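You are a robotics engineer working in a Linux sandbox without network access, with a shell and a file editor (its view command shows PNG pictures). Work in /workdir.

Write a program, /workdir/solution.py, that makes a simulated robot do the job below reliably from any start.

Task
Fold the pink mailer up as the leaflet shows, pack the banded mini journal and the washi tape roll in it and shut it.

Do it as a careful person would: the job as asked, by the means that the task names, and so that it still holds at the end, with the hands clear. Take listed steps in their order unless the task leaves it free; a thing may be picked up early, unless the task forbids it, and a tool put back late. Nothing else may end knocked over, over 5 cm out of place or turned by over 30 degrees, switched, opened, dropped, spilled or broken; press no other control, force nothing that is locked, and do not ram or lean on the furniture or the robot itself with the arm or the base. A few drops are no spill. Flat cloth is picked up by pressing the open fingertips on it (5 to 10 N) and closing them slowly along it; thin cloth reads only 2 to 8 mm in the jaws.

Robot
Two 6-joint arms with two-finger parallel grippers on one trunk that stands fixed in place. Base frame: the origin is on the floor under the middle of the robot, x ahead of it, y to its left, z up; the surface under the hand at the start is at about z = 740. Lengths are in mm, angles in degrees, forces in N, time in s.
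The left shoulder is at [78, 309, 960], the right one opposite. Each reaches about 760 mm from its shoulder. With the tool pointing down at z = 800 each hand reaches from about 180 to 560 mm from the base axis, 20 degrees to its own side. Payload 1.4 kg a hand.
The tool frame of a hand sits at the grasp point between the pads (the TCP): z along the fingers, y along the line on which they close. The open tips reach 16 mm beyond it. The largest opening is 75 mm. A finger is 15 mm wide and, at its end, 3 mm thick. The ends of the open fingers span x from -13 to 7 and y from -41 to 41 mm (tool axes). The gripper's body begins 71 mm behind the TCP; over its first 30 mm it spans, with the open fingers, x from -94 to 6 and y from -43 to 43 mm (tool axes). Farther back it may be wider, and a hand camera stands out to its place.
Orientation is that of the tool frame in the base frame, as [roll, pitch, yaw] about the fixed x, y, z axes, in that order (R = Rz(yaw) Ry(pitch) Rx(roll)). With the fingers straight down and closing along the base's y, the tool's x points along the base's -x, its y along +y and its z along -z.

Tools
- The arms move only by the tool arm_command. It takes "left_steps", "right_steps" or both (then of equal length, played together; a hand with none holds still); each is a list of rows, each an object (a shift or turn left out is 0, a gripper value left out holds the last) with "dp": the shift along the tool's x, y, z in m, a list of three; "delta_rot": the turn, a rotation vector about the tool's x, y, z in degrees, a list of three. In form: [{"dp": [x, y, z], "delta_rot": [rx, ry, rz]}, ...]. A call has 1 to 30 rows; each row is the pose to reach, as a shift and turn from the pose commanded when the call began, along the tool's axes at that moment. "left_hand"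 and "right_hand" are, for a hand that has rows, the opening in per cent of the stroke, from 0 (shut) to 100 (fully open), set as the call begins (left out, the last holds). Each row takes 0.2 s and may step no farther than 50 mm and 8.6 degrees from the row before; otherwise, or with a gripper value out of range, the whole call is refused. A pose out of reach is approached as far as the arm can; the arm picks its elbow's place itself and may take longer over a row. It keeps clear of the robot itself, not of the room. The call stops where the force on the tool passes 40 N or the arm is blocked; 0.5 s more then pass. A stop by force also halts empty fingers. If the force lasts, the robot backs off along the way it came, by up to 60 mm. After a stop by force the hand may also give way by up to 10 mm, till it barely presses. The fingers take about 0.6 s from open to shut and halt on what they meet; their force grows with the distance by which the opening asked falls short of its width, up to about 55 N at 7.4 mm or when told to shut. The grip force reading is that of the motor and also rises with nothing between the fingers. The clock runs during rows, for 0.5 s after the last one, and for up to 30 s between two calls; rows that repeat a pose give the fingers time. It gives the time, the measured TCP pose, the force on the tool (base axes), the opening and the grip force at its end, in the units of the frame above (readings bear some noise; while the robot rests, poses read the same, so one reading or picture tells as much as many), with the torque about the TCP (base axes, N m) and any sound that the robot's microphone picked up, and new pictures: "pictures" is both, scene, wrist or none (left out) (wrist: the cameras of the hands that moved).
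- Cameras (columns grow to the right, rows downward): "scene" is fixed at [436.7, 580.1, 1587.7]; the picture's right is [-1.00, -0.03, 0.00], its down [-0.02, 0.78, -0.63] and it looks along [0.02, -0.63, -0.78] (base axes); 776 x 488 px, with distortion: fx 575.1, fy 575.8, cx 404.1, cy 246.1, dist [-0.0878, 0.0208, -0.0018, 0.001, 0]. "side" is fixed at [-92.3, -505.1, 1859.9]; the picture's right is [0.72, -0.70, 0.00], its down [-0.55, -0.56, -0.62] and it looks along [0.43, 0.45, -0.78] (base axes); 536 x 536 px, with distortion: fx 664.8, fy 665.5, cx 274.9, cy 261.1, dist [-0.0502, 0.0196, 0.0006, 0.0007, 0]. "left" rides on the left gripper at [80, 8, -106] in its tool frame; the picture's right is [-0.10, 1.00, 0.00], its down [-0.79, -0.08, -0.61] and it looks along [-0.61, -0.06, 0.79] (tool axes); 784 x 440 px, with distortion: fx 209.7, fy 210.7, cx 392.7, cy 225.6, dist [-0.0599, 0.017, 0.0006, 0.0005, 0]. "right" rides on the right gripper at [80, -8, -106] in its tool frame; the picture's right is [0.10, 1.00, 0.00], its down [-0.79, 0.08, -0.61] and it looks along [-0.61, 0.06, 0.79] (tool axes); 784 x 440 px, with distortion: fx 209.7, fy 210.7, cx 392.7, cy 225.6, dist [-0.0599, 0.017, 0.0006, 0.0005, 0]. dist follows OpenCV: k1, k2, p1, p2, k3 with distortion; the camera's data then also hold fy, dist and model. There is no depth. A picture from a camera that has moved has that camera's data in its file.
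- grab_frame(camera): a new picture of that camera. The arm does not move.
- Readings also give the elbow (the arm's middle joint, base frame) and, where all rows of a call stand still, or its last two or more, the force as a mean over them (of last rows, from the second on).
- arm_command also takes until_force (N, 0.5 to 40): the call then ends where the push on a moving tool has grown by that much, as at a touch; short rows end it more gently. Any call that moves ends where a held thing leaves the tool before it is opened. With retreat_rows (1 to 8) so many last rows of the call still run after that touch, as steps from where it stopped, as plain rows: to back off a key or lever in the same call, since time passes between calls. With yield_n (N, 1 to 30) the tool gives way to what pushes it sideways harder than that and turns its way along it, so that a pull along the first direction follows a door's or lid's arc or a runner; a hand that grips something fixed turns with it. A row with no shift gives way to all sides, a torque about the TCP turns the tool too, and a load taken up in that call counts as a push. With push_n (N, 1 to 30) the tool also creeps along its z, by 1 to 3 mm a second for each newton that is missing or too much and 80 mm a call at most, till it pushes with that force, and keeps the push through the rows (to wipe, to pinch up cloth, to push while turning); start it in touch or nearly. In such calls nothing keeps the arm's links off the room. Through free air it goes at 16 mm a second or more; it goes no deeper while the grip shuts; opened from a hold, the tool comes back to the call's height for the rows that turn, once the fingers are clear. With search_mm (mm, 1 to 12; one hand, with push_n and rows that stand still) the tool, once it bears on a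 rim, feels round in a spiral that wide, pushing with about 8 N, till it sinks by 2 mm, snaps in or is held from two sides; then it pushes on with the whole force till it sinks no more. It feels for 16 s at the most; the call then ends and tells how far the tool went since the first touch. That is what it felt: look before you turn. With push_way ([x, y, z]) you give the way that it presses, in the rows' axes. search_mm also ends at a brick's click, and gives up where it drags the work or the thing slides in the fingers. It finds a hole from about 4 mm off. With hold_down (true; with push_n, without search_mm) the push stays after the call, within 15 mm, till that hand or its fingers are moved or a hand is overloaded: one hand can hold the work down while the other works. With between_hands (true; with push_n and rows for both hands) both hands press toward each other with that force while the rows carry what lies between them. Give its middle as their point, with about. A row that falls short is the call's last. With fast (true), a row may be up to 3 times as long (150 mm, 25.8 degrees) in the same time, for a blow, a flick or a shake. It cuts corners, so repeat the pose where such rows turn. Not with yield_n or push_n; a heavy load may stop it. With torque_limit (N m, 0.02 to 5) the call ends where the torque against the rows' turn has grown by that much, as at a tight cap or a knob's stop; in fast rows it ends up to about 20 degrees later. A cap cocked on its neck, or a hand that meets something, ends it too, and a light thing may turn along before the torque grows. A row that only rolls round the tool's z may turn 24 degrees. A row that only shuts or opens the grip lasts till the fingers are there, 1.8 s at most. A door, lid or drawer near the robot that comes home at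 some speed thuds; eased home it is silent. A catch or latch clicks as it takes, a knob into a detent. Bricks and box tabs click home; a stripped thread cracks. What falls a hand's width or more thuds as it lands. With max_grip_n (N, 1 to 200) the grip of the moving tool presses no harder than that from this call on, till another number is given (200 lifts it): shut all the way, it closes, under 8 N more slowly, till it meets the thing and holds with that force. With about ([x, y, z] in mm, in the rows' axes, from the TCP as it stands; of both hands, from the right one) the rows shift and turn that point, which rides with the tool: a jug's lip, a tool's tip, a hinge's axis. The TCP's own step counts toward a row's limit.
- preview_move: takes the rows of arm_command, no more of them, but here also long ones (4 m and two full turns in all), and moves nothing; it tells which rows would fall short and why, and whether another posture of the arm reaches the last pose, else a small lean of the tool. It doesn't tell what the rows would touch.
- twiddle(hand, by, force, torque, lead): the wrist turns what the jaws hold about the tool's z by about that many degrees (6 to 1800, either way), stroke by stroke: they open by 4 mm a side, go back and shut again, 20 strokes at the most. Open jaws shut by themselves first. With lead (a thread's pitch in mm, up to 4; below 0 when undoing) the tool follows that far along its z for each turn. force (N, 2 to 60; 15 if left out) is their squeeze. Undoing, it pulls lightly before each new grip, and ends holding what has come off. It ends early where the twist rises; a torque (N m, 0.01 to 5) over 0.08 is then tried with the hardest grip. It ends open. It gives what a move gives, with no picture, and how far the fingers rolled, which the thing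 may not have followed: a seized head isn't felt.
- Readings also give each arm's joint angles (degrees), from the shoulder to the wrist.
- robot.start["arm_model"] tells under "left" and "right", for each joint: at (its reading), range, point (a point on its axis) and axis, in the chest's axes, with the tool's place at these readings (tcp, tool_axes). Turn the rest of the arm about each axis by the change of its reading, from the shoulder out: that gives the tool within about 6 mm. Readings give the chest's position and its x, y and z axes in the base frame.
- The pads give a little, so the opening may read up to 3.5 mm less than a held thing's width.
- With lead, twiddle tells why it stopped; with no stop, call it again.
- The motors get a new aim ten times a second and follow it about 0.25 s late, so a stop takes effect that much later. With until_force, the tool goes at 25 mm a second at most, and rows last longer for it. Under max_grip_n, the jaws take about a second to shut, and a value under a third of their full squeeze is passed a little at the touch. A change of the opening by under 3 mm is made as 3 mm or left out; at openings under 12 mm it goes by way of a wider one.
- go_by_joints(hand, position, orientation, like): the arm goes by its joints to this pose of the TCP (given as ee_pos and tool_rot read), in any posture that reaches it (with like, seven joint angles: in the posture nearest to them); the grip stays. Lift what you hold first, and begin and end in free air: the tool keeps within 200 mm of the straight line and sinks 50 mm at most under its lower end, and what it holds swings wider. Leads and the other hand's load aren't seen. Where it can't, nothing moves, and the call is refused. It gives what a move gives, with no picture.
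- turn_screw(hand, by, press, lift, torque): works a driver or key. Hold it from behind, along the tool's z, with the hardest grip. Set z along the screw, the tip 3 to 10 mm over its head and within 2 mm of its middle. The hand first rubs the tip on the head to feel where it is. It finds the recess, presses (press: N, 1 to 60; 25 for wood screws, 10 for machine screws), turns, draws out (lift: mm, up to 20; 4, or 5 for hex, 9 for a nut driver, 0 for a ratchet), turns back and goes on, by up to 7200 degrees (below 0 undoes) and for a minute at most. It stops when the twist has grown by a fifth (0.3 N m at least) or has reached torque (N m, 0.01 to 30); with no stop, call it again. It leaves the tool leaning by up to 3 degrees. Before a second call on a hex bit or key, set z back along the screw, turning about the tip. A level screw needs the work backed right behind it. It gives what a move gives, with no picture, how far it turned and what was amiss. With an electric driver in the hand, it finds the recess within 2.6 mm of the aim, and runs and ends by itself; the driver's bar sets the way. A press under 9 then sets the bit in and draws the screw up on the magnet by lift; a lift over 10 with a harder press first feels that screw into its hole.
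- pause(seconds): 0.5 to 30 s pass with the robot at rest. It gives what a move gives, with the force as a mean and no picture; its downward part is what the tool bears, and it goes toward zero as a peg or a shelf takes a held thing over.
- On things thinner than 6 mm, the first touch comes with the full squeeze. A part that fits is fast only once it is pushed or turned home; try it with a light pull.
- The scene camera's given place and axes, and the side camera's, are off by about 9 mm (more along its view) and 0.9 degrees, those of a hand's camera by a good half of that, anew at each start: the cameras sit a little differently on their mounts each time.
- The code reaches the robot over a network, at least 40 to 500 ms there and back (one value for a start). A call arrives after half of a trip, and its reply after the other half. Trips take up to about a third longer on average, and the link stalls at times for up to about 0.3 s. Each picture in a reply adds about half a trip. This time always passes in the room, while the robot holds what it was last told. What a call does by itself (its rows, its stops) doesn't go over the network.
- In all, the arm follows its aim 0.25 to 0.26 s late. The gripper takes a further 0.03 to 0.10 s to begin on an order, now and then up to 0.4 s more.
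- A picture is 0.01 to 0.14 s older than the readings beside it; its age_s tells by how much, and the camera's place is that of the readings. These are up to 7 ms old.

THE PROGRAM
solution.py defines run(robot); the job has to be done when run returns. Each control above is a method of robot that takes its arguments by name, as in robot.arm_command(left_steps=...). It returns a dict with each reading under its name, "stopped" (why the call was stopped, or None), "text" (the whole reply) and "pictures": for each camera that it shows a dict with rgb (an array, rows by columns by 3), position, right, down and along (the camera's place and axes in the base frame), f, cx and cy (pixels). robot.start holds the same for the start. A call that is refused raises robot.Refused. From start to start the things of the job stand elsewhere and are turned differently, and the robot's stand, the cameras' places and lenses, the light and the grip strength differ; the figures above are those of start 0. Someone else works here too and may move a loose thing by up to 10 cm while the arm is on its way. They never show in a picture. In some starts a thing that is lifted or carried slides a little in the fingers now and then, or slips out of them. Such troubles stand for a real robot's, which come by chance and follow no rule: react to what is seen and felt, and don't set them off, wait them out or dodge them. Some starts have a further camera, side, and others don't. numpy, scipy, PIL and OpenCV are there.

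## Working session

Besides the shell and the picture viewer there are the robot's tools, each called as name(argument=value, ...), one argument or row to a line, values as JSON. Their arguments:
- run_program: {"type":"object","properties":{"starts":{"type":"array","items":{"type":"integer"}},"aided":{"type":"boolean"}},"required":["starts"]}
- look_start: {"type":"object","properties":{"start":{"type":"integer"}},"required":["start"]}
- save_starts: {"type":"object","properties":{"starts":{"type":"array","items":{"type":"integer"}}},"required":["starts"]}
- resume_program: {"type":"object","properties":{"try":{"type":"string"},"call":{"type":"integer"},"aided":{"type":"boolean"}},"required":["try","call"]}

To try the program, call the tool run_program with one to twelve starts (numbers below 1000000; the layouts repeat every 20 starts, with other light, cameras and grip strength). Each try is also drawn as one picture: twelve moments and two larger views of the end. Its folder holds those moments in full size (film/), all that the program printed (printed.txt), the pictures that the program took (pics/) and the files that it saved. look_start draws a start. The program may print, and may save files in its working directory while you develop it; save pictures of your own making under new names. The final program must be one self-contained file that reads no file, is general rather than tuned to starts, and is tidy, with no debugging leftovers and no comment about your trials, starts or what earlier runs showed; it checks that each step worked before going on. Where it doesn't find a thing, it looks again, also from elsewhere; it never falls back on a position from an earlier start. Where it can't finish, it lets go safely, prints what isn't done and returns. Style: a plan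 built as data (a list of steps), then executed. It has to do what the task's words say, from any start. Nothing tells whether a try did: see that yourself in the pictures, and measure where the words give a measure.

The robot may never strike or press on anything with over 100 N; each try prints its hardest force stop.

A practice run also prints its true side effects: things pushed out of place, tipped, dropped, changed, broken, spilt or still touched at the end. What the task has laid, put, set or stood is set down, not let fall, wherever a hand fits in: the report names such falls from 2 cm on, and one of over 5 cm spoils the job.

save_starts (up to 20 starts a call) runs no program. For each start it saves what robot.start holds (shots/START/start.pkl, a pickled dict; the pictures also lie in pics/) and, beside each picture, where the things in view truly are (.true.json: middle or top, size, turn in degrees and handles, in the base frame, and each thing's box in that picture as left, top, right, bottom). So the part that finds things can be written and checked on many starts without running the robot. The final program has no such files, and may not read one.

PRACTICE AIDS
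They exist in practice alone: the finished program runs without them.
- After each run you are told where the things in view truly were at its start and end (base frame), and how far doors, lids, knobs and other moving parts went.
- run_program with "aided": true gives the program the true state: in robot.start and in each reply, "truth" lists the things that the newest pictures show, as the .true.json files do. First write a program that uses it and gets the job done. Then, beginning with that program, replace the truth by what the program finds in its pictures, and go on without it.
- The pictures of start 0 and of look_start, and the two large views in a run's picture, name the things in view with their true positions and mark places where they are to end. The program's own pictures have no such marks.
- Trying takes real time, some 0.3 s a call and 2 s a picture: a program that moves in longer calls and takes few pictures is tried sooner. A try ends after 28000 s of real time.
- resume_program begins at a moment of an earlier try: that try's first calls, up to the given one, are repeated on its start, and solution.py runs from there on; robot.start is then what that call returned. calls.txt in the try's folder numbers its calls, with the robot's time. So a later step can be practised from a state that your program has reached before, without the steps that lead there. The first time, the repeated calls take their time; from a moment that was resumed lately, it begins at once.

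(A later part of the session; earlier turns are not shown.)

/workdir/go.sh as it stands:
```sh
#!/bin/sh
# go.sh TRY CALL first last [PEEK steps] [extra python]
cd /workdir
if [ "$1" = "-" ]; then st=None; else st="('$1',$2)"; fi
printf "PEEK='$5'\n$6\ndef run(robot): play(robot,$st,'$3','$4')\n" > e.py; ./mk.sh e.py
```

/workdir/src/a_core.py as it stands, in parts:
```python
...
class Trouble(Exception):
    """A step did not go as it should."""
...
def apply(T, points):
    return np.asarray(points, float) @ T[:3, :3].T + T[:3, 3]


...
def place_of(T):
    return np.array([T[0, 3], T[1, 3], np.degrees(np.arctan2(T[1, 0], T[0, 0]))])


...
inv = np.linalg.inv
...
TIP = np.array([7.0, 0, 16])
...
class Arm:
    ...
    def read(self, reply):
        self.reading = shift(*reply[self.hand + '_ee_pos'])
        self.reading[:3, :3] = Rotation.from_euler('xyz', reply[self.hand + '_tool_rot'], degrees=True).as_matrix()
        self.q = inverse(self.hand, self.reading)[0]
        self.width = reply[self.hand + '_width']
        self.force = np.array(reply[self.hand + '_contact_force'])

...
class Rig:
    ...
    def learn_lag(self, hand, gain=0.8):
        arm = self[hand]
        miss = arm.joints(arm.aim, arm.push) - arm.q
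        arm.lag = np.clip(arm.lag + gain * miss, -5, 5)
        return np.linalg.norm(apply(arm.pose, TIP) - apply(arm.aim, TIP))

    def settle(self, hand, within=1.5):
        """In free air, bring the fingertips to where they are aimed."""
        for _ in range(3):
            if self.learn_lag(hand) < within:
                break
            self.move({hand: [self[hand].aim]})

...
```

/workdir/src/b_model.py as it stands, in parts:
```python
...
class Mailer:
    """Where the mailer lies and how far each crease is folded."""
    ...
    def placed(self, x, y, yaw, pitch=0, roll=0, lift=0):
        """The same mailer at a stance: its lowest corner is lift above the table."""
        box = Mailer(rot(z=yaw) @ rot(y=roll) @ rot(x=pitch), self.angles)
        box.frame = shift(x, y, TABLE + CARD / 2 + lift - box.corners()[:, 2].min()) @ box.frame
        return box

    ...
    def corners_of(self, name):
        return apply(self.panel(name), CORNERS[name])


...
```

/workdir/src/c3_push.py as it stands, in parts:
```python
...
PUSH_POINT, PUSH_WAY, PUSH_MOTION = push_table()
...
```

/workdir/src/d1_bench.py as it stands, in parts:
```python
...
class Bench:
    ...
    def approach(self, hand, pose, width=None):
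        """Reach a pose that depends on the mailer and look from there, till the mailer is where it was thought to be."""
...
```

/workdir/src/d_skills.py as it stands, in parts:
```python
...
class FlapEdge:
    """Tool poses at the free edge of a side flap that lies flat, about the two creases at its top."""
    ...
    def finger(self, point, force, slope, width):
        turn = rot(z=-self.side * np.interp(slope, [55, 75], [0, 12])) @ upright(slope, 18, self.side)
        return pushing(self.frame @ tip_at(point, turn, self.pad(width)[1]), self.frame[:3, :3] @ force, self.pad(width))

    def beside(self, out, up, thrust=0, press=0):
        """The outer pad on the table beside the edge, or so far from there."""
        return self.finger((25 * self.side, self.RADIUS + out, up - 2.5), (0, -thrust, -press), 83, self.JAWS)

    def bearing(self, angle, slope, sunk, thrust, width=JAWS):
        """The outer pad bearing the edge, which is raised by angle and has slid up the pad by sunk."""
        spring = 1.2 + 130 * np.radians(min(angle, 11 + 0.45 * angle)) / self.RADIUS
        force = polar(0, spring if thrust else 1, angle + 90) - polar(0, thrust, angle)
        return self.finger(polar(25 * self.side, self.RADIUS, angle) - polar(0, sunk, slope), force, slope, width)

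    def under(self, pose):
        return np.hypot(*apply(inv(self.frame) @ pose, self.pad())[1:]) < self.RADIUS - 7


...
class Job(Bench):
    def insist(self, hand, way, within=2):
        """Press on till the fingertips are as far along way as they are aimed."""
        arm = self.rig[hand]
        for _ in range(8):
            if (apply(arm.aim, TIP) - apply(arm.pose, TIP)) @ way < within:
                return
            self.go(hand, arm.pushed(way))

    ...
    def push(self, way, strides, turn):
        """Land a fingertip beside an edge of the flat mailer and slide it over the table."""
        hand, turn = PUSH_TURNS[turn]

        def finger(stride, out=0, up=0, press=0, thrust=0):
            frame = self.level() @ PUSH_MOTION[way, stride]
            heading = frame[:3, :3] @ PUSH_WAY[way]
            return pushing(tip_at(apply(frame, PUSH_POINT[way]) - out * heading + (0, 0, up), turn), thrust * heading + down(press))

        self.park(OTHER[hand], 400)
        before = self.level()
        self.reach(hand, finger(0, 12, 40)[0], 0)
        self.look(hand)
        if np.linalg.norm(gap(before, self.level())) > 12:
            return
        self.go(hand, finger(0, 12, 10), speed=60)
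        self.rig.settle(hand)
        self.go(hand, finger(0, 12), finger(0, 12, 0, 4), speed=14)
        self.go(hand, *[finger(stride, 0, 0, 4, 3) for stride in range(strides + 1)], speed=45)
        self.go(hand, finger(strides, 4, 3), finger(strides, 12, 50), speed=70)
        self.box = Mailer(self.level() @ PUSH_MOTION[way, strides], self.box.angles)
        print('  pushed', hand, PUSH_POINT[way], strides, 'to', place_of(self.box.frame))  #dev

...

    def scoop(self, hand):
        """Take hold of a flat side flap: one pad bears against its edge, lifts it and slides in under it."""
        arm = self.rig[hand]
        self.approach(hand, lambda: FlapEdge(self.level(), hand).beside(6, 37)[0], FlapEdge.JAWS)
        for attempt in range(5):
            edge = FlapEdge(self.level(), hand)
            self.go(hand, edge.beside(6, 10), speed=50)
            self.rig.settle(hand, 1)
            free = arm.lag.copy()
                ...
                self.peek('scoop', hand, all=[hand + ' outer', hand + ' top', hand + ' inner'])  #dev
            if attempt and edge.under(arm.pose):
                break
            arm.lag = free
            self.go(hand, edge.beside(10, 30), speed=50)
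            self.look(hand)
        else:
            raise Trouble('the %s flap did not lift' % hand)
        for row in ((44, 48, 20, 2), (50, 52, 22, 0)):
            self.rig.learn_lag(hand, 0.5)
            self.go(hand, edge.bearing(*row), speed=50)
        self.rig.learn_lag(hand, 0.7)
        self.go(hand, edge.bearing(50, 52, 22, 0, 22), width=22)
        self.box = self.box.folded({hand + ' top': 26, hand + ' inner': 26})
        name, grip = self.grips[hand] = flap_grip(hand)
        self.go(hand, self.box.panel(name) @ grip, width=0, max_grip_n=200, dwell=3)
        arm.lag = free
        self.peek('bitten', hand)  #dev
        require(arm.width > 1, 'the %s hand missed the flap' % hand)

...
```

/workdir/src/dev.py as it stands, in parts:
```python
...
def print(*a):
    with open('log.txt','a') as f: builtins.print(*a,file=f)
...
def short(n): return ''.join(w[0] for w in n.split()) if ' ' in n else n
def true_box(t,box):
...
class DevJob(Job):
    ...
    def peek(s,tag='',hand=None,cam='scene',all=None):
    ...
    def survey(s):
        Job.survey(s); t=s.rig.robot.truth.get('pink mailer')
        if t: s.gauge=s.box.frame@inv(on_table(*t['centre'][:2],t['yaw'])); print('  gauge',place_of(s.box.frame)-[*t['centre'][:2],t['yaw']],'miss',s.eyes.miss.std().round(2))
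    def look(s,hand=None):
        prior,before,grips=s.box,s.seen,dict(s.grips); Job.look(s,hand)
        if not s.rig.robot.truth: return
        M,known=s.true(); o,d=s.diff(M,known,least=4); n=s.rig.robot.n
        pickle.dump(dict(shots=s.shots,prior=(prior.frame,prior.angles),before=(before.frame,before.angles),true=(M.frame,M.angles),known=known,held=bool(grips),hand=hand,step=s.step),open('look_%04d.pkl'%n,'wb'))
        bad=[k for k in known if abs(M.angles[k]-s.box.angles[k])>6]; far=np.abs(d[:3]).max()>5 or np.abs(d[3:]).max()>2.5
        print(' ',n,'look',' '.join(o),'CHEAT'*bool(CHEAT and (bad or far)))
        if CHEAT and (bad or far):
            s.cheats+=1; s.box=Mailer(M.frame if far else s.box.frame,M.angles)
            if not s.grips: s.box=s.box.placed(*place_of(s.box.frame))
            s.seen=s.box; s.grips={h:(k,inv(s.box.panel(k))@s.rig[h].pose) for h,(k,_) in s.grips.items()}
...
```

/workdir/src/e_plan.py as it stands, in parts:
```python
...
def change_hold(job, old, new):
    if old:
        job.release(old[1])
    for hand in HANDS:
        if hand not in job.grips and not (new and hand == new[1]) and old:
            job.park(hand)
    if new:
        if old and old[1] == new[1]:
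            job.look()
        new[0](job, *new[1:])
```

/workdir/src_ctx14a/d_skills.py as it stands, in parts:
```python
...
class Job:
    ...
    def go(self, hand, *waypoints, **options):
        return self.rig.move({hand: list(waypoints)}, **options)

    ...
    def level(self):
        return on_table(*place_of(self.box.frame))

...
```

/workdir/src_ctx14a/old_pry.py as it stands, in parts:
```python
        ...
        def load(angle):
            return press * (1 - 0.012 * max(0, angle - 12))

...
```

```bash
cd /workdir/runs && grep -v sight 115_start4/log.txt | cut -c1-150; echo; grep -v 'sight' 115_start10/log.txt | grep -E 'worth|pushed|STOP|!!|gauge|look .*[a-z]' | cut -c1-130; echo;  grep -v 'sight' 115_start2/log.txt | grep -E 'worth|pushed|STOP|!!|route|pinned' | cut -c1-200
```

```text
  spot 1.85 [ 356.  -252.4    5. ]
  leaflet 1.69 [616.8 121.2 -92. ] [616.8 126.  -93.5]
  68 look off [-5  0 -1  0  0  0] 
MARK 68 survey t=88 [ 289   87 -105    0    0    0] 
  76 look off [-5  0 -1  0  0  0] 
  worth -9 of 12 [ 289.5   87.3 -104.5]
  82 look off [-5  1 -1  0  0  0] CHEAT
  pushed left [-180.   -51.3    0. ] 5 to [ 327.1   81.2 -123.7]
  92 look off [-4 -1  1  0  0  0] 
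  worth 20 of 20 [ 329.6   74.4 -124.3]
  96 look off [-4 -1  1  0  0  0] 
MARK 96 line t=115 [ 330   74 -124    0    0    0] 
  101 look off [-4  0  0  0  0  0] 
  104 pinned off [-4  0  0  0  0  0] | err [-2.7  2.1  1.1] F [ 2.4  0.3 15.6] w 0.0
  109 look off [-4 -1 -1  0  0  0] 
  115 scoop lo=0 lt=11 li=11 off [-5 -1 -1  0  0  0] | err [-0.5  2.  -3.7] F [-5.8 -3.1  1.6] w 44.5
  117 scoop lo=-0 lt=17 li=20 off [-4 -1 -1  0  0  0] | err [-1.6  1.1 -2.3] F [-3.6 -2.5  2. ] w 44.5
  122 look off [-4 -1 -3  0  0  0] 
  128 scoop lo=13 lt=17 li=19 off [-4 -1 -3  0  0  0] | err [25.1 -6.2  1.6] F [-2.5 -0.4  1.7] w 44.1
  130 scoop lo=17 lt=12 li=14 off [-4 -1 -3  0  0  0] | err [ 29.9 -14.6   1.8] F [ 1.4 -1.6 -1.2] w 44.1
  132 scoop lo=11 lt=8 li=10 off [-4 -1 -3  0  0  0] | err [-1.  -2.5 -0.8] F [-2.8  3.3 -1.2] w 44.1
  137 bitten lo=6(-0) lt=19(26) off [-6  0 -3  0  0 -1] | err [-3.2  2.5  2.7] F [ 2.3 -2.1  1.9] w 2.0
  141 top lt=90(94) li=11(6) off [-6  0 -3  0  0 -1] | err [-1.1  2.5 -2.3] F [-10.4  -0.    1.4] w 2.3
  146 look lt=46(52) li=13(6) off [-4 -1 -1  0  0  0] CHEAT
MARK 146 scoop1 t=174 [ 331   76 -124    0    0    1] lt=46 li=13

  worth -46 of 12 [363.9 108.5 -18.8]
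  pushed right [  60. -113.    0.] 1 to [370.4 122.  -15.7]
  worth -50 of 12 [374.9 131.8 -13.6]
  pushed left [137. -75.   0.] 9 to [280.2 188.6 -49.1]
  worth -21 of 12 [285.2 193.3 -43.5]
  pushed left [-77. 226.   0.] 8 to [297.6 173.3 -76.4]
  worth -21 of 12 [297.2 164.6 -64.4]
  pushed left [-130.5  170.     0. ] 3 to [303.9 147.5 -76.2]
  139 look off [2 0 0 0 0 0] 
  worth -21 of 12 [306.3 138.5 -79.5]
  pushed left [-180.   -51.3    0. ] 8 to [ 351.3  175.1 -111.4]
  155 look off [1 2 0 0 0 0] 
  worth 16 of 16 [ 368.6  166.4 -106.7]
  164 look off [ 1  2 -1  0  0  0] 
  175 look off [ 0  1 -2  0  0  0] 
  187 look off [ 0  1 -3  0  0  0] 
  212 look lt=45(53) li=12(6) CHEAT

  worth -20 of 10 [291.3 130.  -54.8]
  pushed left [137. -75.   0.] 6 to [280.5 221.5 -75.4]
  worth -20 of 10 [270.3 205.7 -72.7]
  pushed left [-130.5  170.     0. ] 8 to [ 289.6  177.1 -106.1]
  worth -11 of 10 [298.1 170.5 -99.1]
  pushed left [-130.5  170.     0. ] 5 to [ 288.3  142.1 -119. ]
  worth -4 of 10 [ 288.2  143.  -113. ]
  pushed left [130.5 170.    0. ] 2 to [ 286.9  164.  -106.3]
  worth -7 of 9 [ 288.1  153.1 -109.9]
  pushed left [-130.5  170.     0. ] 2 to [ 289.5  144.4 -118.2]
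  worth 4 of 10 [ 297.1  140.5 -118.7]
  pushed left [137.  75.   0.] 4 to [ 317.4  219.5 -124.1]
  worth 3 of 10 [ 312.   201.9 -119.5]
  pushed left [-130.5  170.     0. ] 1 to [ 303.5  195.8 -122.9]
  worth 3 of 10 [ 314.4  195.8 -123.7]
  pushed left [103.3 197.3   0. ] 1 to [ 301.1  213.5 -123.2]
  worth 8 of 9 [ 302.7  206.8 -124.1]
  route lack 55 [127.5 138.2 145.1 105.2] [ 46.4  43.6  52.7 -24. ]
205 !! right hand out of reach, approached as far as the arm can: row 14 (row 14: the arm would meet the other arm; short by 9.0 mm and 2.0 degrees)
```

```bash
cd /workdir && python3 - <<'E'
import pickle,glob,numpy as np
for s in (4,10):
    for f in sorted(glob.glob('runs/115_start%d/look_*.pkl'%s))[-3:]:
        d=pickle.load(open(f,'rb')); print(f,[round(d['true'][1]['left '+k],1) for k in ('outer','top','inner')])
E
grep -E 'scoop|bitten|top' runs/115_start10/log.txt | cut -c1-150; ls -la runs/115_start10/look_0212.pkl; du -sh runs/115_start10; df -h /workdir | tail -1
```

```text
runs/115_start4/look_0109.pkl [0.0, -0.0, 0.0]
runs/115_start4/look_0122.pkl [0.0, 1.3, 3.9]
runs/115_start4/look_0146.pkl [0.8, 46.1, 12.8]
runs/115_start10/look_0175.pkl [0.0, -0.0, 0.0]
runs/115_start10/look_0187.pkl [0.0, 3.0, 5.2]
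runs/115_start10/look_0212.pkl [2.0, 45.0, 12.5]
  180 scoop lo=0 lt=10 li=10 off [ 0  1 -2  0  0  0] | err [-0.9  0.7 -3.8] F [-7.1 -2.   0.6] w 44.8
  182 scoop lo=-0 lt=17 li=19 off [ 0  1 -2  0  0  0] | err [-1.6  0.4 -1.7] F [-5.6  0.2  1.3] w 44.8
  194 scoop lo=15 lt=17 li=19 off [ 0  1 -3  0  0  0] | err [25.5 -5.3  5.2] F [-3.4  0.6  0. ] w 44.4
  196 scoop lo=16 lt=12 li=13 off [ 0  1 -3  0  0  0] | err [ 28.9 -15.5   2.3] F [ 1.9 -1.4  0. ] w 44.4
  198 scoop lo=11 lt=8 li=10 off [ 0  1 -3  0  0  0] | err [-0.  -3.1  0.9] F [ 3.2 -2.1  0.6] w 44.4
  203 bitten lfe=0(-3) lo=4(-1) lt=19(26) li=29(26) off [-3  2 -3  0  0 -1] | err [-3.5  3.5  2.9] F [ 1.6 -1.9  1.1] w 2.2
  207 top lfe=0(-3) lt=89(94) li=12(6) off [-2  2 -3  0  0 -1] | err [-2.8  1.  -1.1] F [-10.7   2.3   0.8] w 2.2
MARK 212 scoop1 t=313 [ 370  168 -107    0    0    0] lt=45 li=12
-rw-r--r-- 1 agent agent 1772376 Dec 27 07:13 runs/115_start10/look_0212.pkl
79M	runs/115_start10
/dev/vda        252G  3.9G   78G   5% /
```

```bash
cd /workdir && python3 - <<'E'
p='/workdir/src/d_skills.py'; s=open(p).read()
a=s.index('    def scoop(self'); b=s.index("        for row in ((44, 48, 20, 2)")
s=s[:a]+'''    def lift_edge(self, hand, thrust, rows):
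        """Land a pad beside a side flap, bear against its edge and go on through rows of bearings. Gives the lag in free air."""
        edge = FlapEdge(self.level(), hand)
        self.go(hand, edge.beside(6, 10), speed=50)
        self.rig.settle(hand, 1)
        free = self.rig[hand].lag.copy()
        self.go(hand, edge.beside(6, -1), edge.beside(6, 0, 0, 4), edge.beside(0, 0, thrust / 2.5, 4), edge.beside(0, 0, thrust, 4), speed=14)
        for bearings in rows:
            self.go(hand, *[edge.bearing(*bearing) for bearing in bearings], speed=45)
            self.peek('scoop', hand, all=[hand + ' outer', hand + ' top', hand + ' inner'])  #dev
            self.rig.learn_lag(hand, 0.5)
        return free

    def scoop(self, hand):
        """Take hold of a flat side flap: bend its edge up till it stays off the table, then slide a pad in under it."""
        arm = self.rig[hand]
        self.approach(hand, lambda: FlapEdge(self.level(), hand).beside(6, 37)[0], FlapEdge.JAWS)
        for attempt in range(6):
            edge = FlapEdge(self.level(), hand)
            if attempt % 2:
                free = self.lift_edge(hand, 4, [[(9, 80, 4, 4), (18, 70, 7, 3), (26, 58, 10, 3)], [(36, 48, 14, 2)]])
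                if edge.under(arm.pose):
                    break
            else:
                free = self.lift_edge(hand, 11, [[(9, 83, 2, 8), (18, 80, 2, 8), (26, 80, 2, 8)], [(42, 78, 2, 7)]])
            arm.lag = free
            self.go(hand, edge.beside(12, 32), speed=50)
            self.look(hand)
        else:
            raise Trouble('the %s flap did not lift' % hand)
        for row in ((44, 48, 20, 2), (50, 52, 22, 0)):
            self.go(hand, edge.bearing(*row), speed=50)
            self.rig.learn_lag(hand, 0.6)
'''+s[s.index("        self.go(hand, edge.bearing(50, 52, 22, 0, 22), width=22)"):]
s=s.replace('''        self.go(hand, *[finger(stride, 0, 0, 4, 3) for stride in range(strides + 1)], speed=45)
''','''        self.go(hand, *[finger(stride, 0, 0, 4, 3) for stride in range(strides + 1)], speed=45)
        print('  short', (apply(self.rig[hand].aim, TIP) - apply(self.rig[hand].pose, TIP)))  #dev
        self.insist(hand, (self.level() @ PUSH_MOTION[way, strides])[:3, :3] @ PUSH_WAY[way], 3)
''')
open(p,'w').write(s)
p='/workdir/src/e_plan.py'; s=open(p).read()
s=s.replace(" and old:\n",":\n")
open(p,'w').write(s)
p='/workdir/src/dev.py'; s=open(p).read()
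a=s.index("        Job.survey(s); t="); b=s.index("    def look(")
s=s[:a]+'''        Job.survey(s)
        if s.rig.robot.truth:
            s.gauge=np.eye(4); M=true_box(s.rig.robot.truth,s.box)[0]; M=true_box(s.rig.robot.truth,M)[0].placed(*place_of(M.frame)); s.gauge=s.box.frame@inv(M.frame); print('  gauge',place_of(s.box.frame)-place_of(M.frame),'miss',s.eyes.miss.std().round(2))
'''+s[b:]
a=s.index("        bad=[k for k in known"); b=s.index("            if not s.grips: s.box")
s=s[:a]+'''        e={k:np.linalg.norm(M.corners_of(k)-s.box.corners_of(k),axis=1).max() for k in known+['floor']}; k=max(e,key=e.get); far=e['floor']>5
        print(' ',n,'look %.0f %s'%(e[k],short(k)),' '.join(o),'CHEAT'*bool(CHEAT and e[k]>7))
        if CHEAT and e[k]>7:
            s.cheats+=1; s.box=Mailer(M.frame if far else s.box.frame,M.angles)
'''+s[b:]
open(p,'w').write(s)
E
./go.sh - 0 survey end ""
```

```text
(no output)
```

run_program(
  starts=[0,3,13,16],
  aided=true,
)

```text
start 0: the program ran to its end; ended at 1035 s after 593 calls; force stops 0; side effects: none; picture: runs/116_start0/film.png
truly, at the start (base frame, mm): pink mailer middle [390.0, 70.0, 741.0], turned -108.0 degrees; banded mini journal middle [508.0, -229.0, 752.0], turned -5.0 degrees; pink mailer inside top [394.0, 69.0, 743.0], turned -108.0 degrees; washi tape roll middle [495.0, -323.0, 752.0], turned 171.0 degrees; order board middle [503.0, -269.0, 742.0], turned -9.0 degrees; pink mailer right inner wall middle [333.0, -102.0, 741.0], turned to -0.0 degrees (shut 90.0, open 0.0); pink mailer right wall top middle [343.0, -72.0, 741.0], turned to -0.0 degrees (shut 90.0, open 0.0); pink mailer right back ear middle [431.0, -57.0, 741.0], turned to 0.0 degrees (shut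 90.0, open 0.0); pink mailer right outer wall middle [353.0, -42.0, 741.0], turned to -0.0 degrees (shut 90.0, open 0.0); pink mailer right lid wing middle [511.0, -73.0, 741.0], turned to 0.0 degrees (shut 90.0, open 0.0); pink mailer right front ear middle [281.0, -7.0, 741.0], turned to -0.0 degrees (shut 90.0, open 0.0); pink mailer left front ear middle [349.0, 197.0, 741.0], turned to -0.0 degrees (shut 90.0, open 0.0); pink mailer back wall middle [467.0, 45.0, 741.0], turned to -0.0 degrees (shut 90.0, open 0.0); pink mailer left inner wall middle [447.0, 242.0, 741.0], turned to -0.0 degrees (shut 90.0, open 0.0); pink mailer lid middle [542.0, 20.0, 741.0], turned to -0.0 degrees (shut 90.0, open 0.0); pink mailer left wall top middle [437.0, 212.0, 741.0], turned to -0.0 degrees (shut 90.0, open 0.0)
truly, at the end (base frame, mm): pink mailer middle [389.0, 74.0, 742.0], turned -87.0 degrees; banded mini journal middle [502.0, -231.0, 752.0], turned -2.0 degrees; pink mailer inside top [393.0, 74.0, 743.0], turned -87.0 degrees; washi tape roll middle [373.0, 40.0, 751.0], turned 175.0 degrees; pink mailer right wall top middle [393.0, -11.0, 799.0], turned to 94.9 degrees (shut 90.0, open 0.0); pink mailer right outer wall middle [394.0, -15.0, 771.0], turned to 89.5 degrees (shut 90.0, open 0.0); pink mailer right front ear middle [364.0, -13.0, 770.0], turned to 89.4 degrees (shut 90.0, open 0.0); pink mailer right inner wall middle [393.0, -8.0, 771.0], turned to 84.3 degrees (shut 90.0, open 0.0); pink mailer right back ear middle [423.0, -10.0, 770.0], turned to 89.4 degrees (shut 90.0, open 0.0); pink mailer right lid wing middle [444.0, -22.0, 850.0], turned to -1.1 degrees (shut 90.0, open 0.0); pink mailer left lid wing middle [433.0, 174.0, 850.0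], turned to 0.0 degrees (shut 90.0, open 0.0); pink mailer left wall top middle [383.0, 197.0, 791.0], turned to 53.8 degrees (shut 90.0, open 0.0); pink mailer left inner wall middle [384.0, 168.0, 799.0], turned to 63.9 degrees (shut 90.0, open 0.0); pink mailer front wall middle [337.0, 71.0, 770.0], turned to 88.4 degrees (shut 90.0, open 0.0); pink mailer back wall middle [441.0, 76.0, 771.0], turned to 88.4 degrees (shut 90.0, open 0.0); pink mailer lid middle [438.0, 76.0, 849.0], turned to 6.1 degrees (shut 90.0, open 0.0)
truly, parts that move: pink mailer right inner wall turns from 90 (shut) to 0 (open) degrees: -0 at the start, -0.1 to 111.5 on the way, 84.3 at the end; pink mailer right wall top turns from 90 (shut) to 0 (open) degrees: -0 at the start, -0.2 to 95.3 on the way, 94.9 at the end; pink mailer right back ear turns from 90 (shut) to 0 (open) degrees: 0 at the start, -21 to 143.6 on the way, 89.4 at the end; pink mailer right outer wall turns from 90 (shut) to 0 (open) degrees: -0 at the start, -0 to 90.5 on the way, 89.5 at the end; pink mailer right lid wing turns from 90 (shut) to 0 (open) degrees: 0 at the start, -3.3 to 0.1 on the way, -1.1 at the end; pink mailer right front ear turns from 90 (shut) to 0 (open) degrees: -0 at the start, -16.8 to 125.4 on the way, 89.4 at the end; pink mailer left front ear turns from 90 (shut) to 0 (open) degrees: -0 at the start, -19.3 to 142.8 on the way, 85.1 at the end; pink mailer back wall turns from 90 (shut) to 0 (open) degrees: -0 at the start, -0.9 to 89.5 on the way, 88.4 at the end
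FAILED pack2 589 Trouble('the journal is not in the hand')

start 3: the program ran to its end; ended at 1067 s after 677 calls; force stops 0; side effects: none; picture: runs/116_start3/film.png
truly, at the start (base frame, mm): pink mailer middle [379.0, -17.0, 741.0], turned -102.0 degrees; banded mini journal middle [346.0, -327.0, 752.0], turned 100.0 degrees; pink mailer inside top [383.0, -18.0, 743.0], turned -102.0 degrees; washi tape roll middle [440.0, -317.0, 752.0], turned -84.0 degrees; pink mailer front wall middle [301.0, -1.0, 741.0], turned to 0.0 degrees (shut 90.0, open 0.0); pink mailer right front ear middle [280.0, -106.0, 741.0], turned to -0.0 degrees (shut 90.0, open 0.0); pink mailer left front ear middle [324.0, 104.0, 741.0], turned to -0.0 degrees (shut 90.0, open 0.0); pink mailer right outer wall middle [355.0, -132.0, 741.0], turned to -0.0 degrees (shut 90.0, open 0.0); pink mailer left outer wall middle [403.0, 98.0, 741.0], turned to -0.0 degrees (shut 90.0, open 0.0); order board middle [386.0, -323.0, 742.0], turned 96.0 degrees; pink mailer right wall top middle [348.0, -164.0, 741.0], turned to -0.0 degrees (shut 90.0, open 0.0); pink mailer right inner wall middle [342.0, -195.0, 741.0], turned to -0.0 degrees (shut 90.0, open 0.0); pink mailer back wall middle [458.0, -34.0, 741.0], turned to -0.0 degrees (shut 90.0, open 0.0); pink mailer left wall top middle [410.0, 130.0, 741.0], turned to -0.0 degrees (shut 90.0, open 0.0); pink mailer right back ear middle [435.0, -138.0, 741.0], turned to 0.0 degrees (shut 90.0, open 0.0); pink mailer left inner wall middle [417.0, 160.0, 741.0], turned to -0.0 degrees (shut 90.0, open 0.0)
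truly, at the end (base frame, mm): pink mailer middle [392.0, 98.0, 741.0], turned -84.0 degrees; banded mini journal middle [391.0, 124.0, 751.0], turned 96.0 degrees; pink mailer inside top [396.0, 98.0, 743.0], turned -84.0 degrees; washi tape roll middle [378.0, 65.0, 751.0], turned -78.0 degrees; pink mailer left inner wall middle [375.0, 271.0, 774.0], turned to 6.9 degrees (shut 90.0, open 0.0); pink mailer left lid wing middle [382.0, 175.0, 812.0], turned to 88.4 degrees (shut 90.0, open 0.0); pink mailer right lid wing middle [397.0, 23.0, 812.0], turned to 94.9 degrees (shut 90.0, open 0.0); pink mailer right wall top middle [401.0, 13.0, 799.0], turned to 94.2 degrees (shut 90.0, open 0.0); pink mailer left wall top middle [377.0, 245.0, 755.0], turned to 17.6 degrees (shut 90.0, open 0.0); pink mailer left front ear middle [354.0, 184.0, 769.0], turned to 77.9 degrees (shut 90.0, open 0.0); pink mailer right outer wall middle [401.0, 10.0, 771.0], turned to 89.6 degrees (shut 90.0, open 0.0); pink mailer left outer wall middle [380.0, 214.0, 748.0], turned to 12.0 degrees (shut 90.0, open 0.0); pink mailer left back ear middle [412.0, 187.0, 769.0], turned to 84.5 degrees (shut 90.0, open 0.0); pink mailer tuck flap middle [338.0, 92.0, 849.0], turned to 57.8 degrees (shut 90.0, open 0.0); pink mailer lid middle [402.0, 99.0, 829.0], turned to 52.7 degrees (shut 90.0, open 0.0); pink mailer front wall middle [341.0, 93.0, 770.0], turned to 90.7 degrees (shut 90.0, open 0.0)
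truly, parts that move: pink mailer front wall turns from 90 (shut) to 0 (open) degrees: 0 at the start, -0.3 to 142.1 on the way, 90.7 at the end; pink mailer right front ear turns from 90 (shut) to 0 (open) degrees: -0 at the start, -14.7 to 133.7 on the way, 89.4 at the end; pink mailer left front ear turns from 90 (shut) to 0 (open) degrees: -0 at the start, -16.9 to 141.4 on the way, 77.9 at the end; pink mailer right outer wall turns from 90 (shut) to 0 (open) degrees: -0 at the start, -0 to 90.7 on the way, 89.6 at the end; pink mailer left outer wall turns from 90 (shut) to 0 (open) degrees: -0 at the start, -4.3 to 60.8 on the way, 12 at the end; pink mailer right wall top turns from 90 (shut) to 0 (open) degrees: -0 at the start, -0 to 94.6 on the way, 94.2 at the end; pink mailer right inner wall turns from 90 (shut) to 0 (open) degrees: -0 at the start, -0 to 110.4 on the way, 85.1 at the end; pink mailer back wall turns from 90 (shut) to 0 (open) degrees: -0 at the start, -0.6 to 91.3 on the way, 91.3 at the end
done 7 cheats 969s

start 13: the program ran to its end; ended at 276 s after 183 calls; force stops 0; side effects: mailer left inner is still touched; picture: runs/116_start13/film.png
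truly, at the start (base frame, mm): pink mailer middle [341.0, 152.0, 741.0], turned -84.0 degrees; banded mini journal middle [378.0, -201.0, 752.0], turned -91.0 degrees; pink mailer inside top [345.0, 152.0, 743.0], turned -84.0 degrees; washi tape roll middle [283.0, -193.0, 752.0], turned 85.0 degrees; pink mailer front wall middle [261.0, 144.0, 741.0], turned to 0.0 degrees (shut 90.0, open 0.0); order board middle [338.0, -198.0, 742.0], turned -95.0 degrees; pink mailer right front ear middle [273.0, 37.0, 741.0], turned to -0.0 degrees (shut 90.0, open 0.0); pink mailer right outer wall middle [352.0, 35.0, 741.0], turned to -0.0 degrees (shut 90.0, open 0.0); pink mailer right wall top middle [355.0, 3.0, 741.0], turned to -0.0 degrees (shut 90.0, open 0.0); pink mailer right inner wall middle [359.0, -29.0, 741.0], turned to -0.0 degrees (shut 90.0, open 0.0); pink mailer back wall middle [421.0, 160.0, 741.0], turned to -0.0 degrees (shut 90.0, open 0.0); pink mailer right back ear middle [430.0, 53.0, 741.0], turned to 0.0 degrees (shut 90.0, open 0.0); pink mailer left front ear middle [251.0, 251.0, 741.0], turned to -0.0 degrees (shut 90.0, open 0.0); pink mailer left outer wall middle [329.0, 269.0, 741.0], turned to -0.0 degrees (shut 90.0, open 0.0); pink mailer left back ear middle [409.0, 266.0, 741.0], turned to 0.0 degrees (shut 90.0, open 0.0); pink mailer left wall top middle [326.0, 301.0, 741.0], turned to -0.0 degrees (shut 90.0, open 0.0)
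truly, at the end (base frame, mm): pink mailer middle [356.0, 225.0, 783.0], turned -92.0 degrees; banded mini journal middle [378.0, -201.0, 752.0], turned -91.0 degrees; pink mailer inside top [359.0, 225.0, 786.0], turned -92.0 degrees; washi tape roll middle [283.0, -193.0, 752.0], turned 85.0 degrees; pink mailer left inner wall middle [349.0, 388.0, 816.0], turned to 12.3 degrees (shut 90.0, open 0.0); pink mailer left wall top middle [359.0, 373.0, 790.0], turned to 48.5 degrees (shut 90.0, open 0.0); pink mailer right lid wing middle [367.0, 123.0, 902.0], turned to 0.7 degrees (shut 90.0, open 0.0); pink mailer left outer wall middle [359.0, 342.0, 786.0], turned to 1.6 degrees (shut 90.0, open 0.0); pink mailer right back ear middle [395.0, 115.0, 826.0], turned to -6.1 degrees (shut 90.0, open 0.0); pink mailer right inner wall middle [351.0, 44.0, 778.0], turned to 0.5 degrees (shut 90.0, open 0.0); pink mailer left front ear middle [286.0, 335.0, 757.0], turned to 0.0 degrees (shut 90.0, open 0.0); pink mailer right wall top middle [352.0, 75.0, 779.0], turned to 0.6 degrees (shut 90.0, open 0.0); pink mailer left back ear middle [402.0, 329.0, 832.0], turned to -9.4 degrees (shut 90.0, open 0.0); pink mailer right outer wall middle [353.0, 107.0, 780.0], turned to -0.5 degrees (shut 90.0, open 0.0); pink mailer left lid wing middle [372.0, 319.0, 907.0], turned to 0.1 degrees (shut 90.0, open 0.0); pink mailer right front ear middle [280.0, 120.0, 752.0], turned to 1.3 degrees (shut 90.0, open 0.0)
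truly, parts that move: pink mailer front wall turns from 90 (shut) to 0 (open) degrees: 0 at the start, 0 to 1.9 on the way, 1.9 at the end; pink mailer right front ear turns from 90 (shut) to 0 (open) degrees: -0 at the start, -0 to 1.4 on the way, 1.3 at the end; pink mailer right outer wall turns from 90 (shut) to 0 (open) degrees: -0 at the start, -0.5 to 1.9 on the way, -0.5 at the end; pink mailer right wall top turns from 90 (shut) to 0 (open) degrees: -0 at the start, -0 to 0.7 on the way, 0.6 at the end; pink mailer right inner wall turns from 90 (shut) to 0 (open) degrees: -0 at the start, -0 to 0.5 on the way, 0.5 at the end; pink mailer back wall turns from 90 (shut) to 0 (open) degrees: -0 at the start, -1.5 to 86.8 on the way, 86.8 at the end; pink mailer right back ear turns from 90 (shut) to 0 (open) degrees: 0 at the start, -19.8 to 17.4 on the way, -6.1 at the end; pink mailer left front ear turns from 90 (shut) to 0 (open) degrees: -0 at the start, -0 to 0.1 on the way, 0 at the end
FAILED front 179 Trouble('an arm was stopped with the mailer in its hand')

start 16: the program ran to its end; ended at 1092 s after 677 calls; force stops 0; side effects: mailer flap is still touched; picture: runs/116_start16/film.png
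truly, at the start (base frame, mm): pink mailer middle [428.0, 204.0, 742.0], turned -94.0 degrees; banded mini journal middle [411.0, -140.0, 752.0], turned -138.0 degrees; pink mailer inside top [432.0, 203.0, 743.0], turned -94.0 degrees; washi tape roll middle [353.0, -65.0, 752.0], turned 38.0 degrees; pink mailer front wall middle [348.0, 209.0, 742.0], turned to 0.0 degrees (shut 90.0, open 0.0); order board middle [386.0, -109.0, 742.0], turned -142.0 degrees; pink mailer right front ear middle [342.0, 101.0, 742.0], turned to -0.0 degrees (shut 90.0, open 0.0); pink mailer left front ear middle [355.0, 316.0, 742.0], turned to -0.0 degrees (shut 90.0, open 0.0); pink mailer right inner wall middle [416.0, 23.0, 742.0], turned to 0.0 degrees (shut 90.0, open 0.0); pink mailer right outer wall middle [420.0, 86.0, 742.0], turned to -0.0 degrees (shut 90.0, open 0.0); pink mailer left outer wall middle [435.0, 321.0, 742.0], turned to -0.0 degrees (shut 90.0, open 0.0); pink mailer right wall top middle [418.0, 54.0, 742.0], turned to 0.0 degrees (shut 90.0, open 0.0); pink mailer back wall middle [508.0, 198.0, 742.0], turned to -0.0 degrees (shut 90.0, open 0.0); pink mailer left wall top middle [437.0, 353.0, 742.0], turned to 0.0 degrees (shut 90.0, open 0.0); pink mailer right back ear middle [500.0, 91.0, 742.0], turned to -0.0 degrees (shut 90.0, open 0.0); pink mailer left back ear middle [513.0, 306.0, 742.0], turned to 0.0 degrees (shut 90.0, open 0.0)
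truly, at the end (base frame, mm): pink mailer middle [545.0, 92.0, 791.0], turned -83.0 degrees; banded mini journal middle [530.0, 114.0, 781.0], turned -83.0 degrees; pink mailer inside top [545.0, 91.0, 796.0], turned -83.0 degrees; washi tape roll middle [533.0, 56.0, 764.0], turned 59.0 degrees; pink mailer tuck flap middle [377.0, 71.0, 867.0], turned to -1.3 degrees (shut 90.0, open 0.0); pink mailer right lid wing middle [462.0, -16.0, 852.0], turned to 19.4 degrees (shut 90.0, open 0.0); pink mailer lid middle [451.0, 80.0, 859.0], turned to 7.1 degrees (shut 90.0, open 0.0); pink mailer left lid wing middle [439.0, 157.0, 838.0], turned to 87.2 degrees (shut 90.0, open 0.0); pink mailer right wall top middle [500.0, 0.0, 804.0], turned to 93.2 degrees (shut 90.0, open 0.0); pink mailer left inner wall middle [479.0, 252.0, 802.0], turned to 11.3 degrees (shut 90.0, open 0.0); order board middle [387.0, -111.0, 742.0], turned -142.0 degrees; pink mailer right inner wall middle [527.0, 7.0, 798.0], turned to 86.1 degrees (shut 90.0, open 0.0); pink mailer left front ear middle [501.0, 172.0, 769.0], turned to 88.8 degrees (shut 90.0, open 0.0); pink mailer right outer wall middle [528.0, 0.0, 798.0], turned to 89.5 degrees (shut 90.0, open 0.0); pink mailer back wall middle [529.0, 89.0, 848.0], turned to 90.4 degrees (shut 90.0, open 0.0); pink mailer left wall top middle [501.0, 230.0, 798.0], turned to 2.8 degrees (shut 90.0, open 0.0)
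truly, parts that move: pink mailer front wall turns from 90 (shut) to 0 (open) degrees: 0 at the start, 0 to 142.5 on the way, 89.1 at the end; pink mailer right front ear turns from 90 (shut) to 0 (open) degrees: -0 at the start, -15.5 to 136.2 on the way, 89.4 at the end; pink mailer left front ear turns from 90 (shut) to 0 (open) degrees: -0 at the start, -17.9 to 150.3 on the way, 88.8 at the end; pink mailer right inner wall turns from 90 (shut) to 0 (open) degrees: 0 at the start, 0 to 111.9 on the way, 86.1 at the end; pink mailer right outer wall turns from 90 (shut) to 0 (open) degrees: -0 at the start, -0.1 to 90.4 on the way, 89.5 at the end; pink mailer left outer wall turns from 90 (shut) to 0 (open) degrees: -0 at the start, -4.9 to 67.8 on the way, 21.4 at the end; pink mailer right wall top turns from 90 (shut) to 0 (open) degrees: 0 at the start, 0 to 94.5 on the way, 93.2 at the end; pink mailer back wall turns from 90 (shut) to 0 (open) degrees: -0 at the start, -2.1 to 91.3 on the way, 90.4 at the end
FAILED shut 673 Trouble('the right hand cannot reach its place')
```

```bash
cd /workdir/runs && for s in 0 3 13 16; do echo "== $s"; grep -E 'MARK|STOP|!!|CHEAT|route|gauge|NO' 116_start$s/log.txt | sed -E 's/\[ +/[/g; s/  +/ /g' | awk '/^MARK/{ $4=""; print substr($0,1,110); next} {print substr($0,1,130)}' | grep -v -E 'MARK [0-9]+ (survey|line|scoop1|pack|wing|bend)' ; done
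```

```text
== 0
 86 look 8 ri off [-1 7 -1 0 0 0] CHEAT
 94 look 7 rt off [-2 6 -2 0 0 0] CHEAT
 123 look 7 li off [-1 7 -1 0 0 0] CHEAT
 136 look 8 ri off [1 6 -4 0 0 0] CHEAT
 149 look 11 lbe lbe=-9(-2) off [0 4 -4 0 0 0] CHEAT
MARK 149 back  [365 222 -96 34 1 0] back=87 lbe=-9 lt=48 li=8 rbe=-5
 159 look 7 ri off [3 5 2 0 0 0] CHEAT
 172 look 7 lo off [1 7 0 1 0 0] CHEAT
MARK 172 front  [382 208 -89 0 0 1] front=85 back=68 lfe=-8 lbe=-9 lt=46 li=8 rfe=-4 rbe=-5
 178 look 8 li off [1 6 -1 0 0 0] CHEAT
MARK 209 rbe  [375 208 -89 0 0 0] front=77 back=71 lfe=-8 lbe=-11 lt=46 li=9 rfe=-3 rbe=86
 214 look 9 ri off [1 8 0 0 0 0] CHEAT
MARK 231 rfe  [375 208 -89 0 0 0] front=77 back=71 lfe=-8 lbe=-10 lt=46 li=8 rfe=76 rbe=86
 236 look 8 ri off [2 7 0 0 0 0] CHEAT
 260 look 7 ri off [1 7 0 0 0 0] CHEAT
 280 look 8 ri off [2 7 0 0 0 0] CHEAT
 313 look 7 ri off [1 7 0 0 0 0] CHEAT
MARK 313 scoop2  [379 206 -88 0 0 0] front=76 back=72 lfe=-8 lbe=-9 lt=46 li=8 rfe=74 rbe=86 ro=28 rt=41 ri=6
MARK 327 stand  [373 206 -88 0 0 0] front=76 back=72 lfe=-7 lbe=-9 lt=46 li=8 rfe=74 rbe=86 ro=52 rt=45 ri=10
 333 look 8 lt ri=6(12) off [1 7 0 0 0 0] CHEAT
 344 look 8 back lt~41(46) off [1 7 0 0 0 0] CHEAT
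365 STOP stopped in row 6 (right hand): the held thing left the tool; the comma
377 !! heard: click
 384 look 7 rw off [0 6 -1 0 0 0] CHEAT
MARK 384 roll  [382 202 -88 0 0 0] front=88 back=89 lid=10 lfe=-8 lbe=-9 lt=42 li=9 rfe=89 rbe=89 ro=90 rt=80 
 390 look 7 flap off [0 6 0 0 0 0] CHEAT
 395 look 7 flap off [0 6 0 0 0 0] CHEAT
MARK 395 move  [395 91 -87 -6 0 2] front=88 back=89 lid=6 lfe=-8 lbe=-9 lt=44 li=11 rfe=89 rbe=89 ro=90 rt=80 
 402 look 30 flap lid=5(10) li=8(12) off [1 8 -3 0 0 0] CHEAT
 410 look 7 lbe off [1 7 -1 0 0 0] CHEAT
 426 look 7 li off [2 6 -1 0 0 0] CHEAT
MARK 426 lbe  [395 91 -87 0 0 0] front=88 back=89 lid=6 lfe=-7 lbe=89 lt=46 li=8 rfe=89 rbe=89 ro=90 rt=80 ri=
 446 look 7 ro off [2 6 -2 0 0 0] CHEAT
MARK 446 lfe  [395 92 -87 0 0 0] front=89 back=89 lid=6 lfe=85 lbe=89 lt=46 li=8 rfe=89 rbe=89 ro=90 rt=80 ri=
 461 look 7 rt off [2 6 -1 0 0 0] CHEAT
MARK 461 lift  [396 93 -88 0 0 0] front=89 back=90 lid=6 lfe=85 lbe=89 lo=18 lt=53 li=10 rfe=89 rbe=89 ro=90 r
 473 look 7 ro off [2 6 -1 0 0 0] CHEAT
MARK 473 stand2  [396 93 -88 0 0 0] front=89 back=90 lid=6 lfe=86 lbe=89 lo=51 lt=53 li=10 rfe=89 rbe=89 ro=90
 484 look 7 flap off [0 6 0 0 0 0] CHEAT
499 STOP stopped in row 6 (left hand): the held thing left the tool; the comman
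MARK 525 roll2  [382 80 -90 0 0 0] front=88 back=88 lid=6 lfe=90 lbe=90 lo=89 lt=81 li=98 rfe=89 rbe=89 ro=89 
 route lack -3 [-1.8 65.8 38.5 78.8] [73.7 142.5 145.1 206.3]
 568 look 64 li lo~61(90) lt=54(79) li=64(98) rt=95(80) ri=84(99) off [0 7 -1 0 0 0] CHEAT
587 STOP stopped in row 3 (right hand): the held thing left the tool; the comma
== 3
 150 look 8 lbe lbe=-9(-2) li=10(6) off [-1 2 -2 0 0 0] CHEAT
MARK 150 back  [357 216 -97 34 0 0] front=2 back=88 lbe=-9 lo=-2 lt=48 li=10 rbe=-5
 172 look 22 lw back~67(74) off [-2 3 -1 1 0 0] CHEAT
MARK 172 front  [379 205 -88 2 0 1] front=85 back=67 lfe=-6 lbe=-7 lt=44 li=11 rbe=-5
MARK 208 rbe  [380 204 -88 0 0 0] front=77 back=70 lfe=-5 lbe=-8 lt=43 li=11 rbe=87
MARK 230 rfe  [379 203 -88 0 0 0] front=77 back=70 lfe=-5 lbe=-6 lt=42 li=11 rfe=81 rbe=86
MARK 265 scoop2  [379 200 -88 0 0 0] front=78 back=70 lfe=-4 lbe=-7 lt=42 li=11 rfe=80 rbe=87 ro=27 rt=41 ri=8
MARK 279 stand  [379 200 -88 0 0 0] front=77 back=70 lfe=-5 lbe=-7 lt=42 li=12 rfe=80 rbe=87 ro=47 rt=41 ri=9
316 STOP stopped in row 6 (right hand): the held thing left the tool; the comma
321 !! heard: click
MARK 329 roll  [381 199 -88 0 0 -1] front=88 back=91 lid=9 lfe=-6 lbe=-8 lt=41 li=11 rfe=90 rbe=90 ro=89 rt=84
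 route lack -2 [0.8 65.4 25.4 47.6] [73.9 142.5 145.1 187.6]
MARK 340 move  [398 95 -87 -4 0 0] front=88 back=92 lid=3 flap=2 lfe=-5 lbe=-8 lt=41 li=11 rfe=90 rbe=90 ro=90
 route lack -0 [1. 142.5 145.1 204.2] [11.4 43.6 129.2 121.6]
 347 look 18 flap off [0 4 -2 0 0 0] CHEAT
MARK 371 lbe  [395 95 -88 0 0 0] front=88 back=90 lid=6 lfe=-6 lbe=86 lt=43 li=11 rfe=89 rbe=90 rw=-2 ro=91 rt
MARK 392 lfe  [396 95 -88 0 0 0] front=88 back=90 lid=6 lfe=82 lbe=85 lt=43 li=11 rfe=89 rbe=90 rw=-3 ro=91 rt
MARK 407 lift  [396 95 -88 0 0 0] front=88 back=90 lid=6 lfe=83 lbe=85 lo=16 lt=47 li=10 rfe=89 rbe=90 rw=-3 r
 route lack -2 [31.3 103.7 65.2 99.3] [26.5 1.6 71.6 146.4]
 420 look 64 li lo=30(44) lt=17(47) off [1 3 -1 0 0 0] CHEAT
MARK 420 stand2  [397 90 -88 0 0 0] front=87 back=90 lid=6 lfe=84 lbe=85 lo=30 lt=17 li=6 rfe=89 rbe=90 ro=90 
 route lack -2 [70. 144.7 145.1 209.9] [-3. 51.3 66.9 187.6]
 468 look 118 li lfe=84(90) lbe=85(90) lo=14(92) lt=17(92) li=7(100) rt=95(81) ri=85(99) off [-1 3 -1 0 0 0] CHEAT
MARK 468 roll2  [390 97 -87 0 0 0] front=88 back=90 lid=6 lfe=84 lbe=85 lo=14 lt=17 li=7 rfe=89 rbe=90 ro=90 r
 route lack -0 [-0.6 66. 36.8 102.8] [70.4 142.4 145.1 230. ]
 625 look 8 lfe lfe=76(82) off [-2 3 -3 0 0 0] CHEAT
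 669 look 95 flap lid=53(90) flap=58(90) off [-2 2 -2 0 0 0] CHEAT
MARK 669 shut  [390 96 -84 0 0 0] front=91 back=91 lid=53 flap=58 lfe=78 lbe=84 lw=88 lo=8 lt=18 li=7 rfe=89 r
MARK 677 end  [390 97 -84 0 0 0] front=91 back=92 lid=52 flap=61 lfe=78 lbe=84 lw=88 lo=10 lt=20 li=9 rfe=89 r
== 13
 162 look 57 rw lt=48(55) li=12(7) off [-2 -24 1 -11 0 -7] CHEAT
MARK 178 back  [358 219 -98 34 0 0] back=87 lt=49 li=13 rbe=-3
179 !! left hand out of reach, approached as far as the arm can: row 4 (row 4: the arm would meet the robot's body; short by 5.0 m
== 16
90 STOP stopped in row 1 (left hand): the arm was blocked (hand on something o
MARK 170 back  [358 221 -98 34 1 0] back=85 lid=3 lbe=-3 lt=50 li=5 rbe=-4
MARK 191 front  [376 215 -89 0 0 1] front=84 back=69 lfe=-3 lbe=-9 lt=51 li=6 rbe=-8
MARK 229 rbe  [377 215 -89 0 0 0] front=76 back=68 lfe=-7 lbe=-8 lt=51 li=8 rfe=-2 rbe=87
MARK 250 rfe  [377 215 -89 0 0 0] front=76 back=68 lfe=-7 lbe=-7 lt=50 li=9 rfe=81 rbe=86
MARK 288 scoop2  [376 215 -89 0 0 0] front=76 back=68 lfe=-6 lbe=-7 lt=49 li=10 rfe=81 rbe=86 ro=25 rt=41 ri=8
MARK 300 stand  [376 215 -89 0 0 0] front=76 back=68 lfe=-6 lbe=-6 lt=49 li=10 rfe=81 rbe=86 ro=49 rt=41 ri=7
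345 !! heard: click
MARK 352 roll  [370 203 -88 -1 0 0] front=89 back=89 lid=11 flap=3 lfe=-6 lbe=-9 lt=48 li=10 rfe=90 rbe=90 ro=
 route lack -1 [-4.5 65.6 25.2 39.7] [71. 142.5 145.1 187.8]
 363 look 7 lw off [0 -4 -1 0 0 0] CHEAT
MARK 363 move  [393 89 -88 -6 0 2] front=88 back=88 lid=9 lfe=-6 lbe=-7 lt=49 li=11 rfe=89 rbe=89 ro=90 rt=80 
 route lack -2 [-5.6 142.5 145.1 195. ] [6.6 43.6 122.8 121.3]
 370 look 21 flap lo~1(-4) lt~44(50) off [0 0 -4 0 0 0] CHEAT
MARK 394 lbe  [392 90 -88 0 0 0] front=87 back=89 lid=9 lfe=-6 lbe=86 lt=45 li=14 rfe=89 rbe=89 ro=91 rt=79 ri
MARK 417 lfe  [391 90 -88 0 0 0] front=87 back=88 lid=10 lfe=82 lbe=86 lt=45 li=15 rfe=89 rbe=89 ro=91 rt=79 r
MARK 433 lift  [392 90 -88 0 0 0] front=86 back=88 lid=10 flap=2 lfe=83 lbe=87 lo=16 lt=47 li=11 rfe=89 rbe=89
 route lack -2 [31.6 103.5 62.1 100.1] [26.8 1.3 65. 148.8]
 447 look 70 li lfe=89(83) lo=32(45) lt=5(47) off [1 -2 -1 0 0 0] CHEAT
MARK 447 stand2  [393 83 -88 0 0 0] front=87 back=89 lid=9 lfe=89 lbe=84 lo=32 lt=5 li=12 rfe=89 rbe=89 ro=90 
 route lack -2 [71.5 144.7 145.1 207. ] [-2.7 51.1 66.3 186.5]
 497 look 124 li lbe=84(90) lo=21(91) lt=3(89) li=11(98) rt=94(80) ri=85(100) off [1 -2 -1 0 0 0] CHEAT
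MARK 497 roll2  [382 87 -83 0 0 0] front=88 back=89 lid=7 lfe=89 lbe=84 lo=21 lt=3 li=11 rfe=90 rbe=89 ro=90 r
 route lack 2 [-4.2 65.8 33.9 85.7] [62.5 142.4 145.1 222.9]
 632 look 48 rw lid=19(13) rw=20(83) off [0 -4 -3 0 0 0] CHEAT
 673 look 106 flap flap=-1(70) lo~28(20) off [9 -1 10 -9 4 25] CHEAT
```

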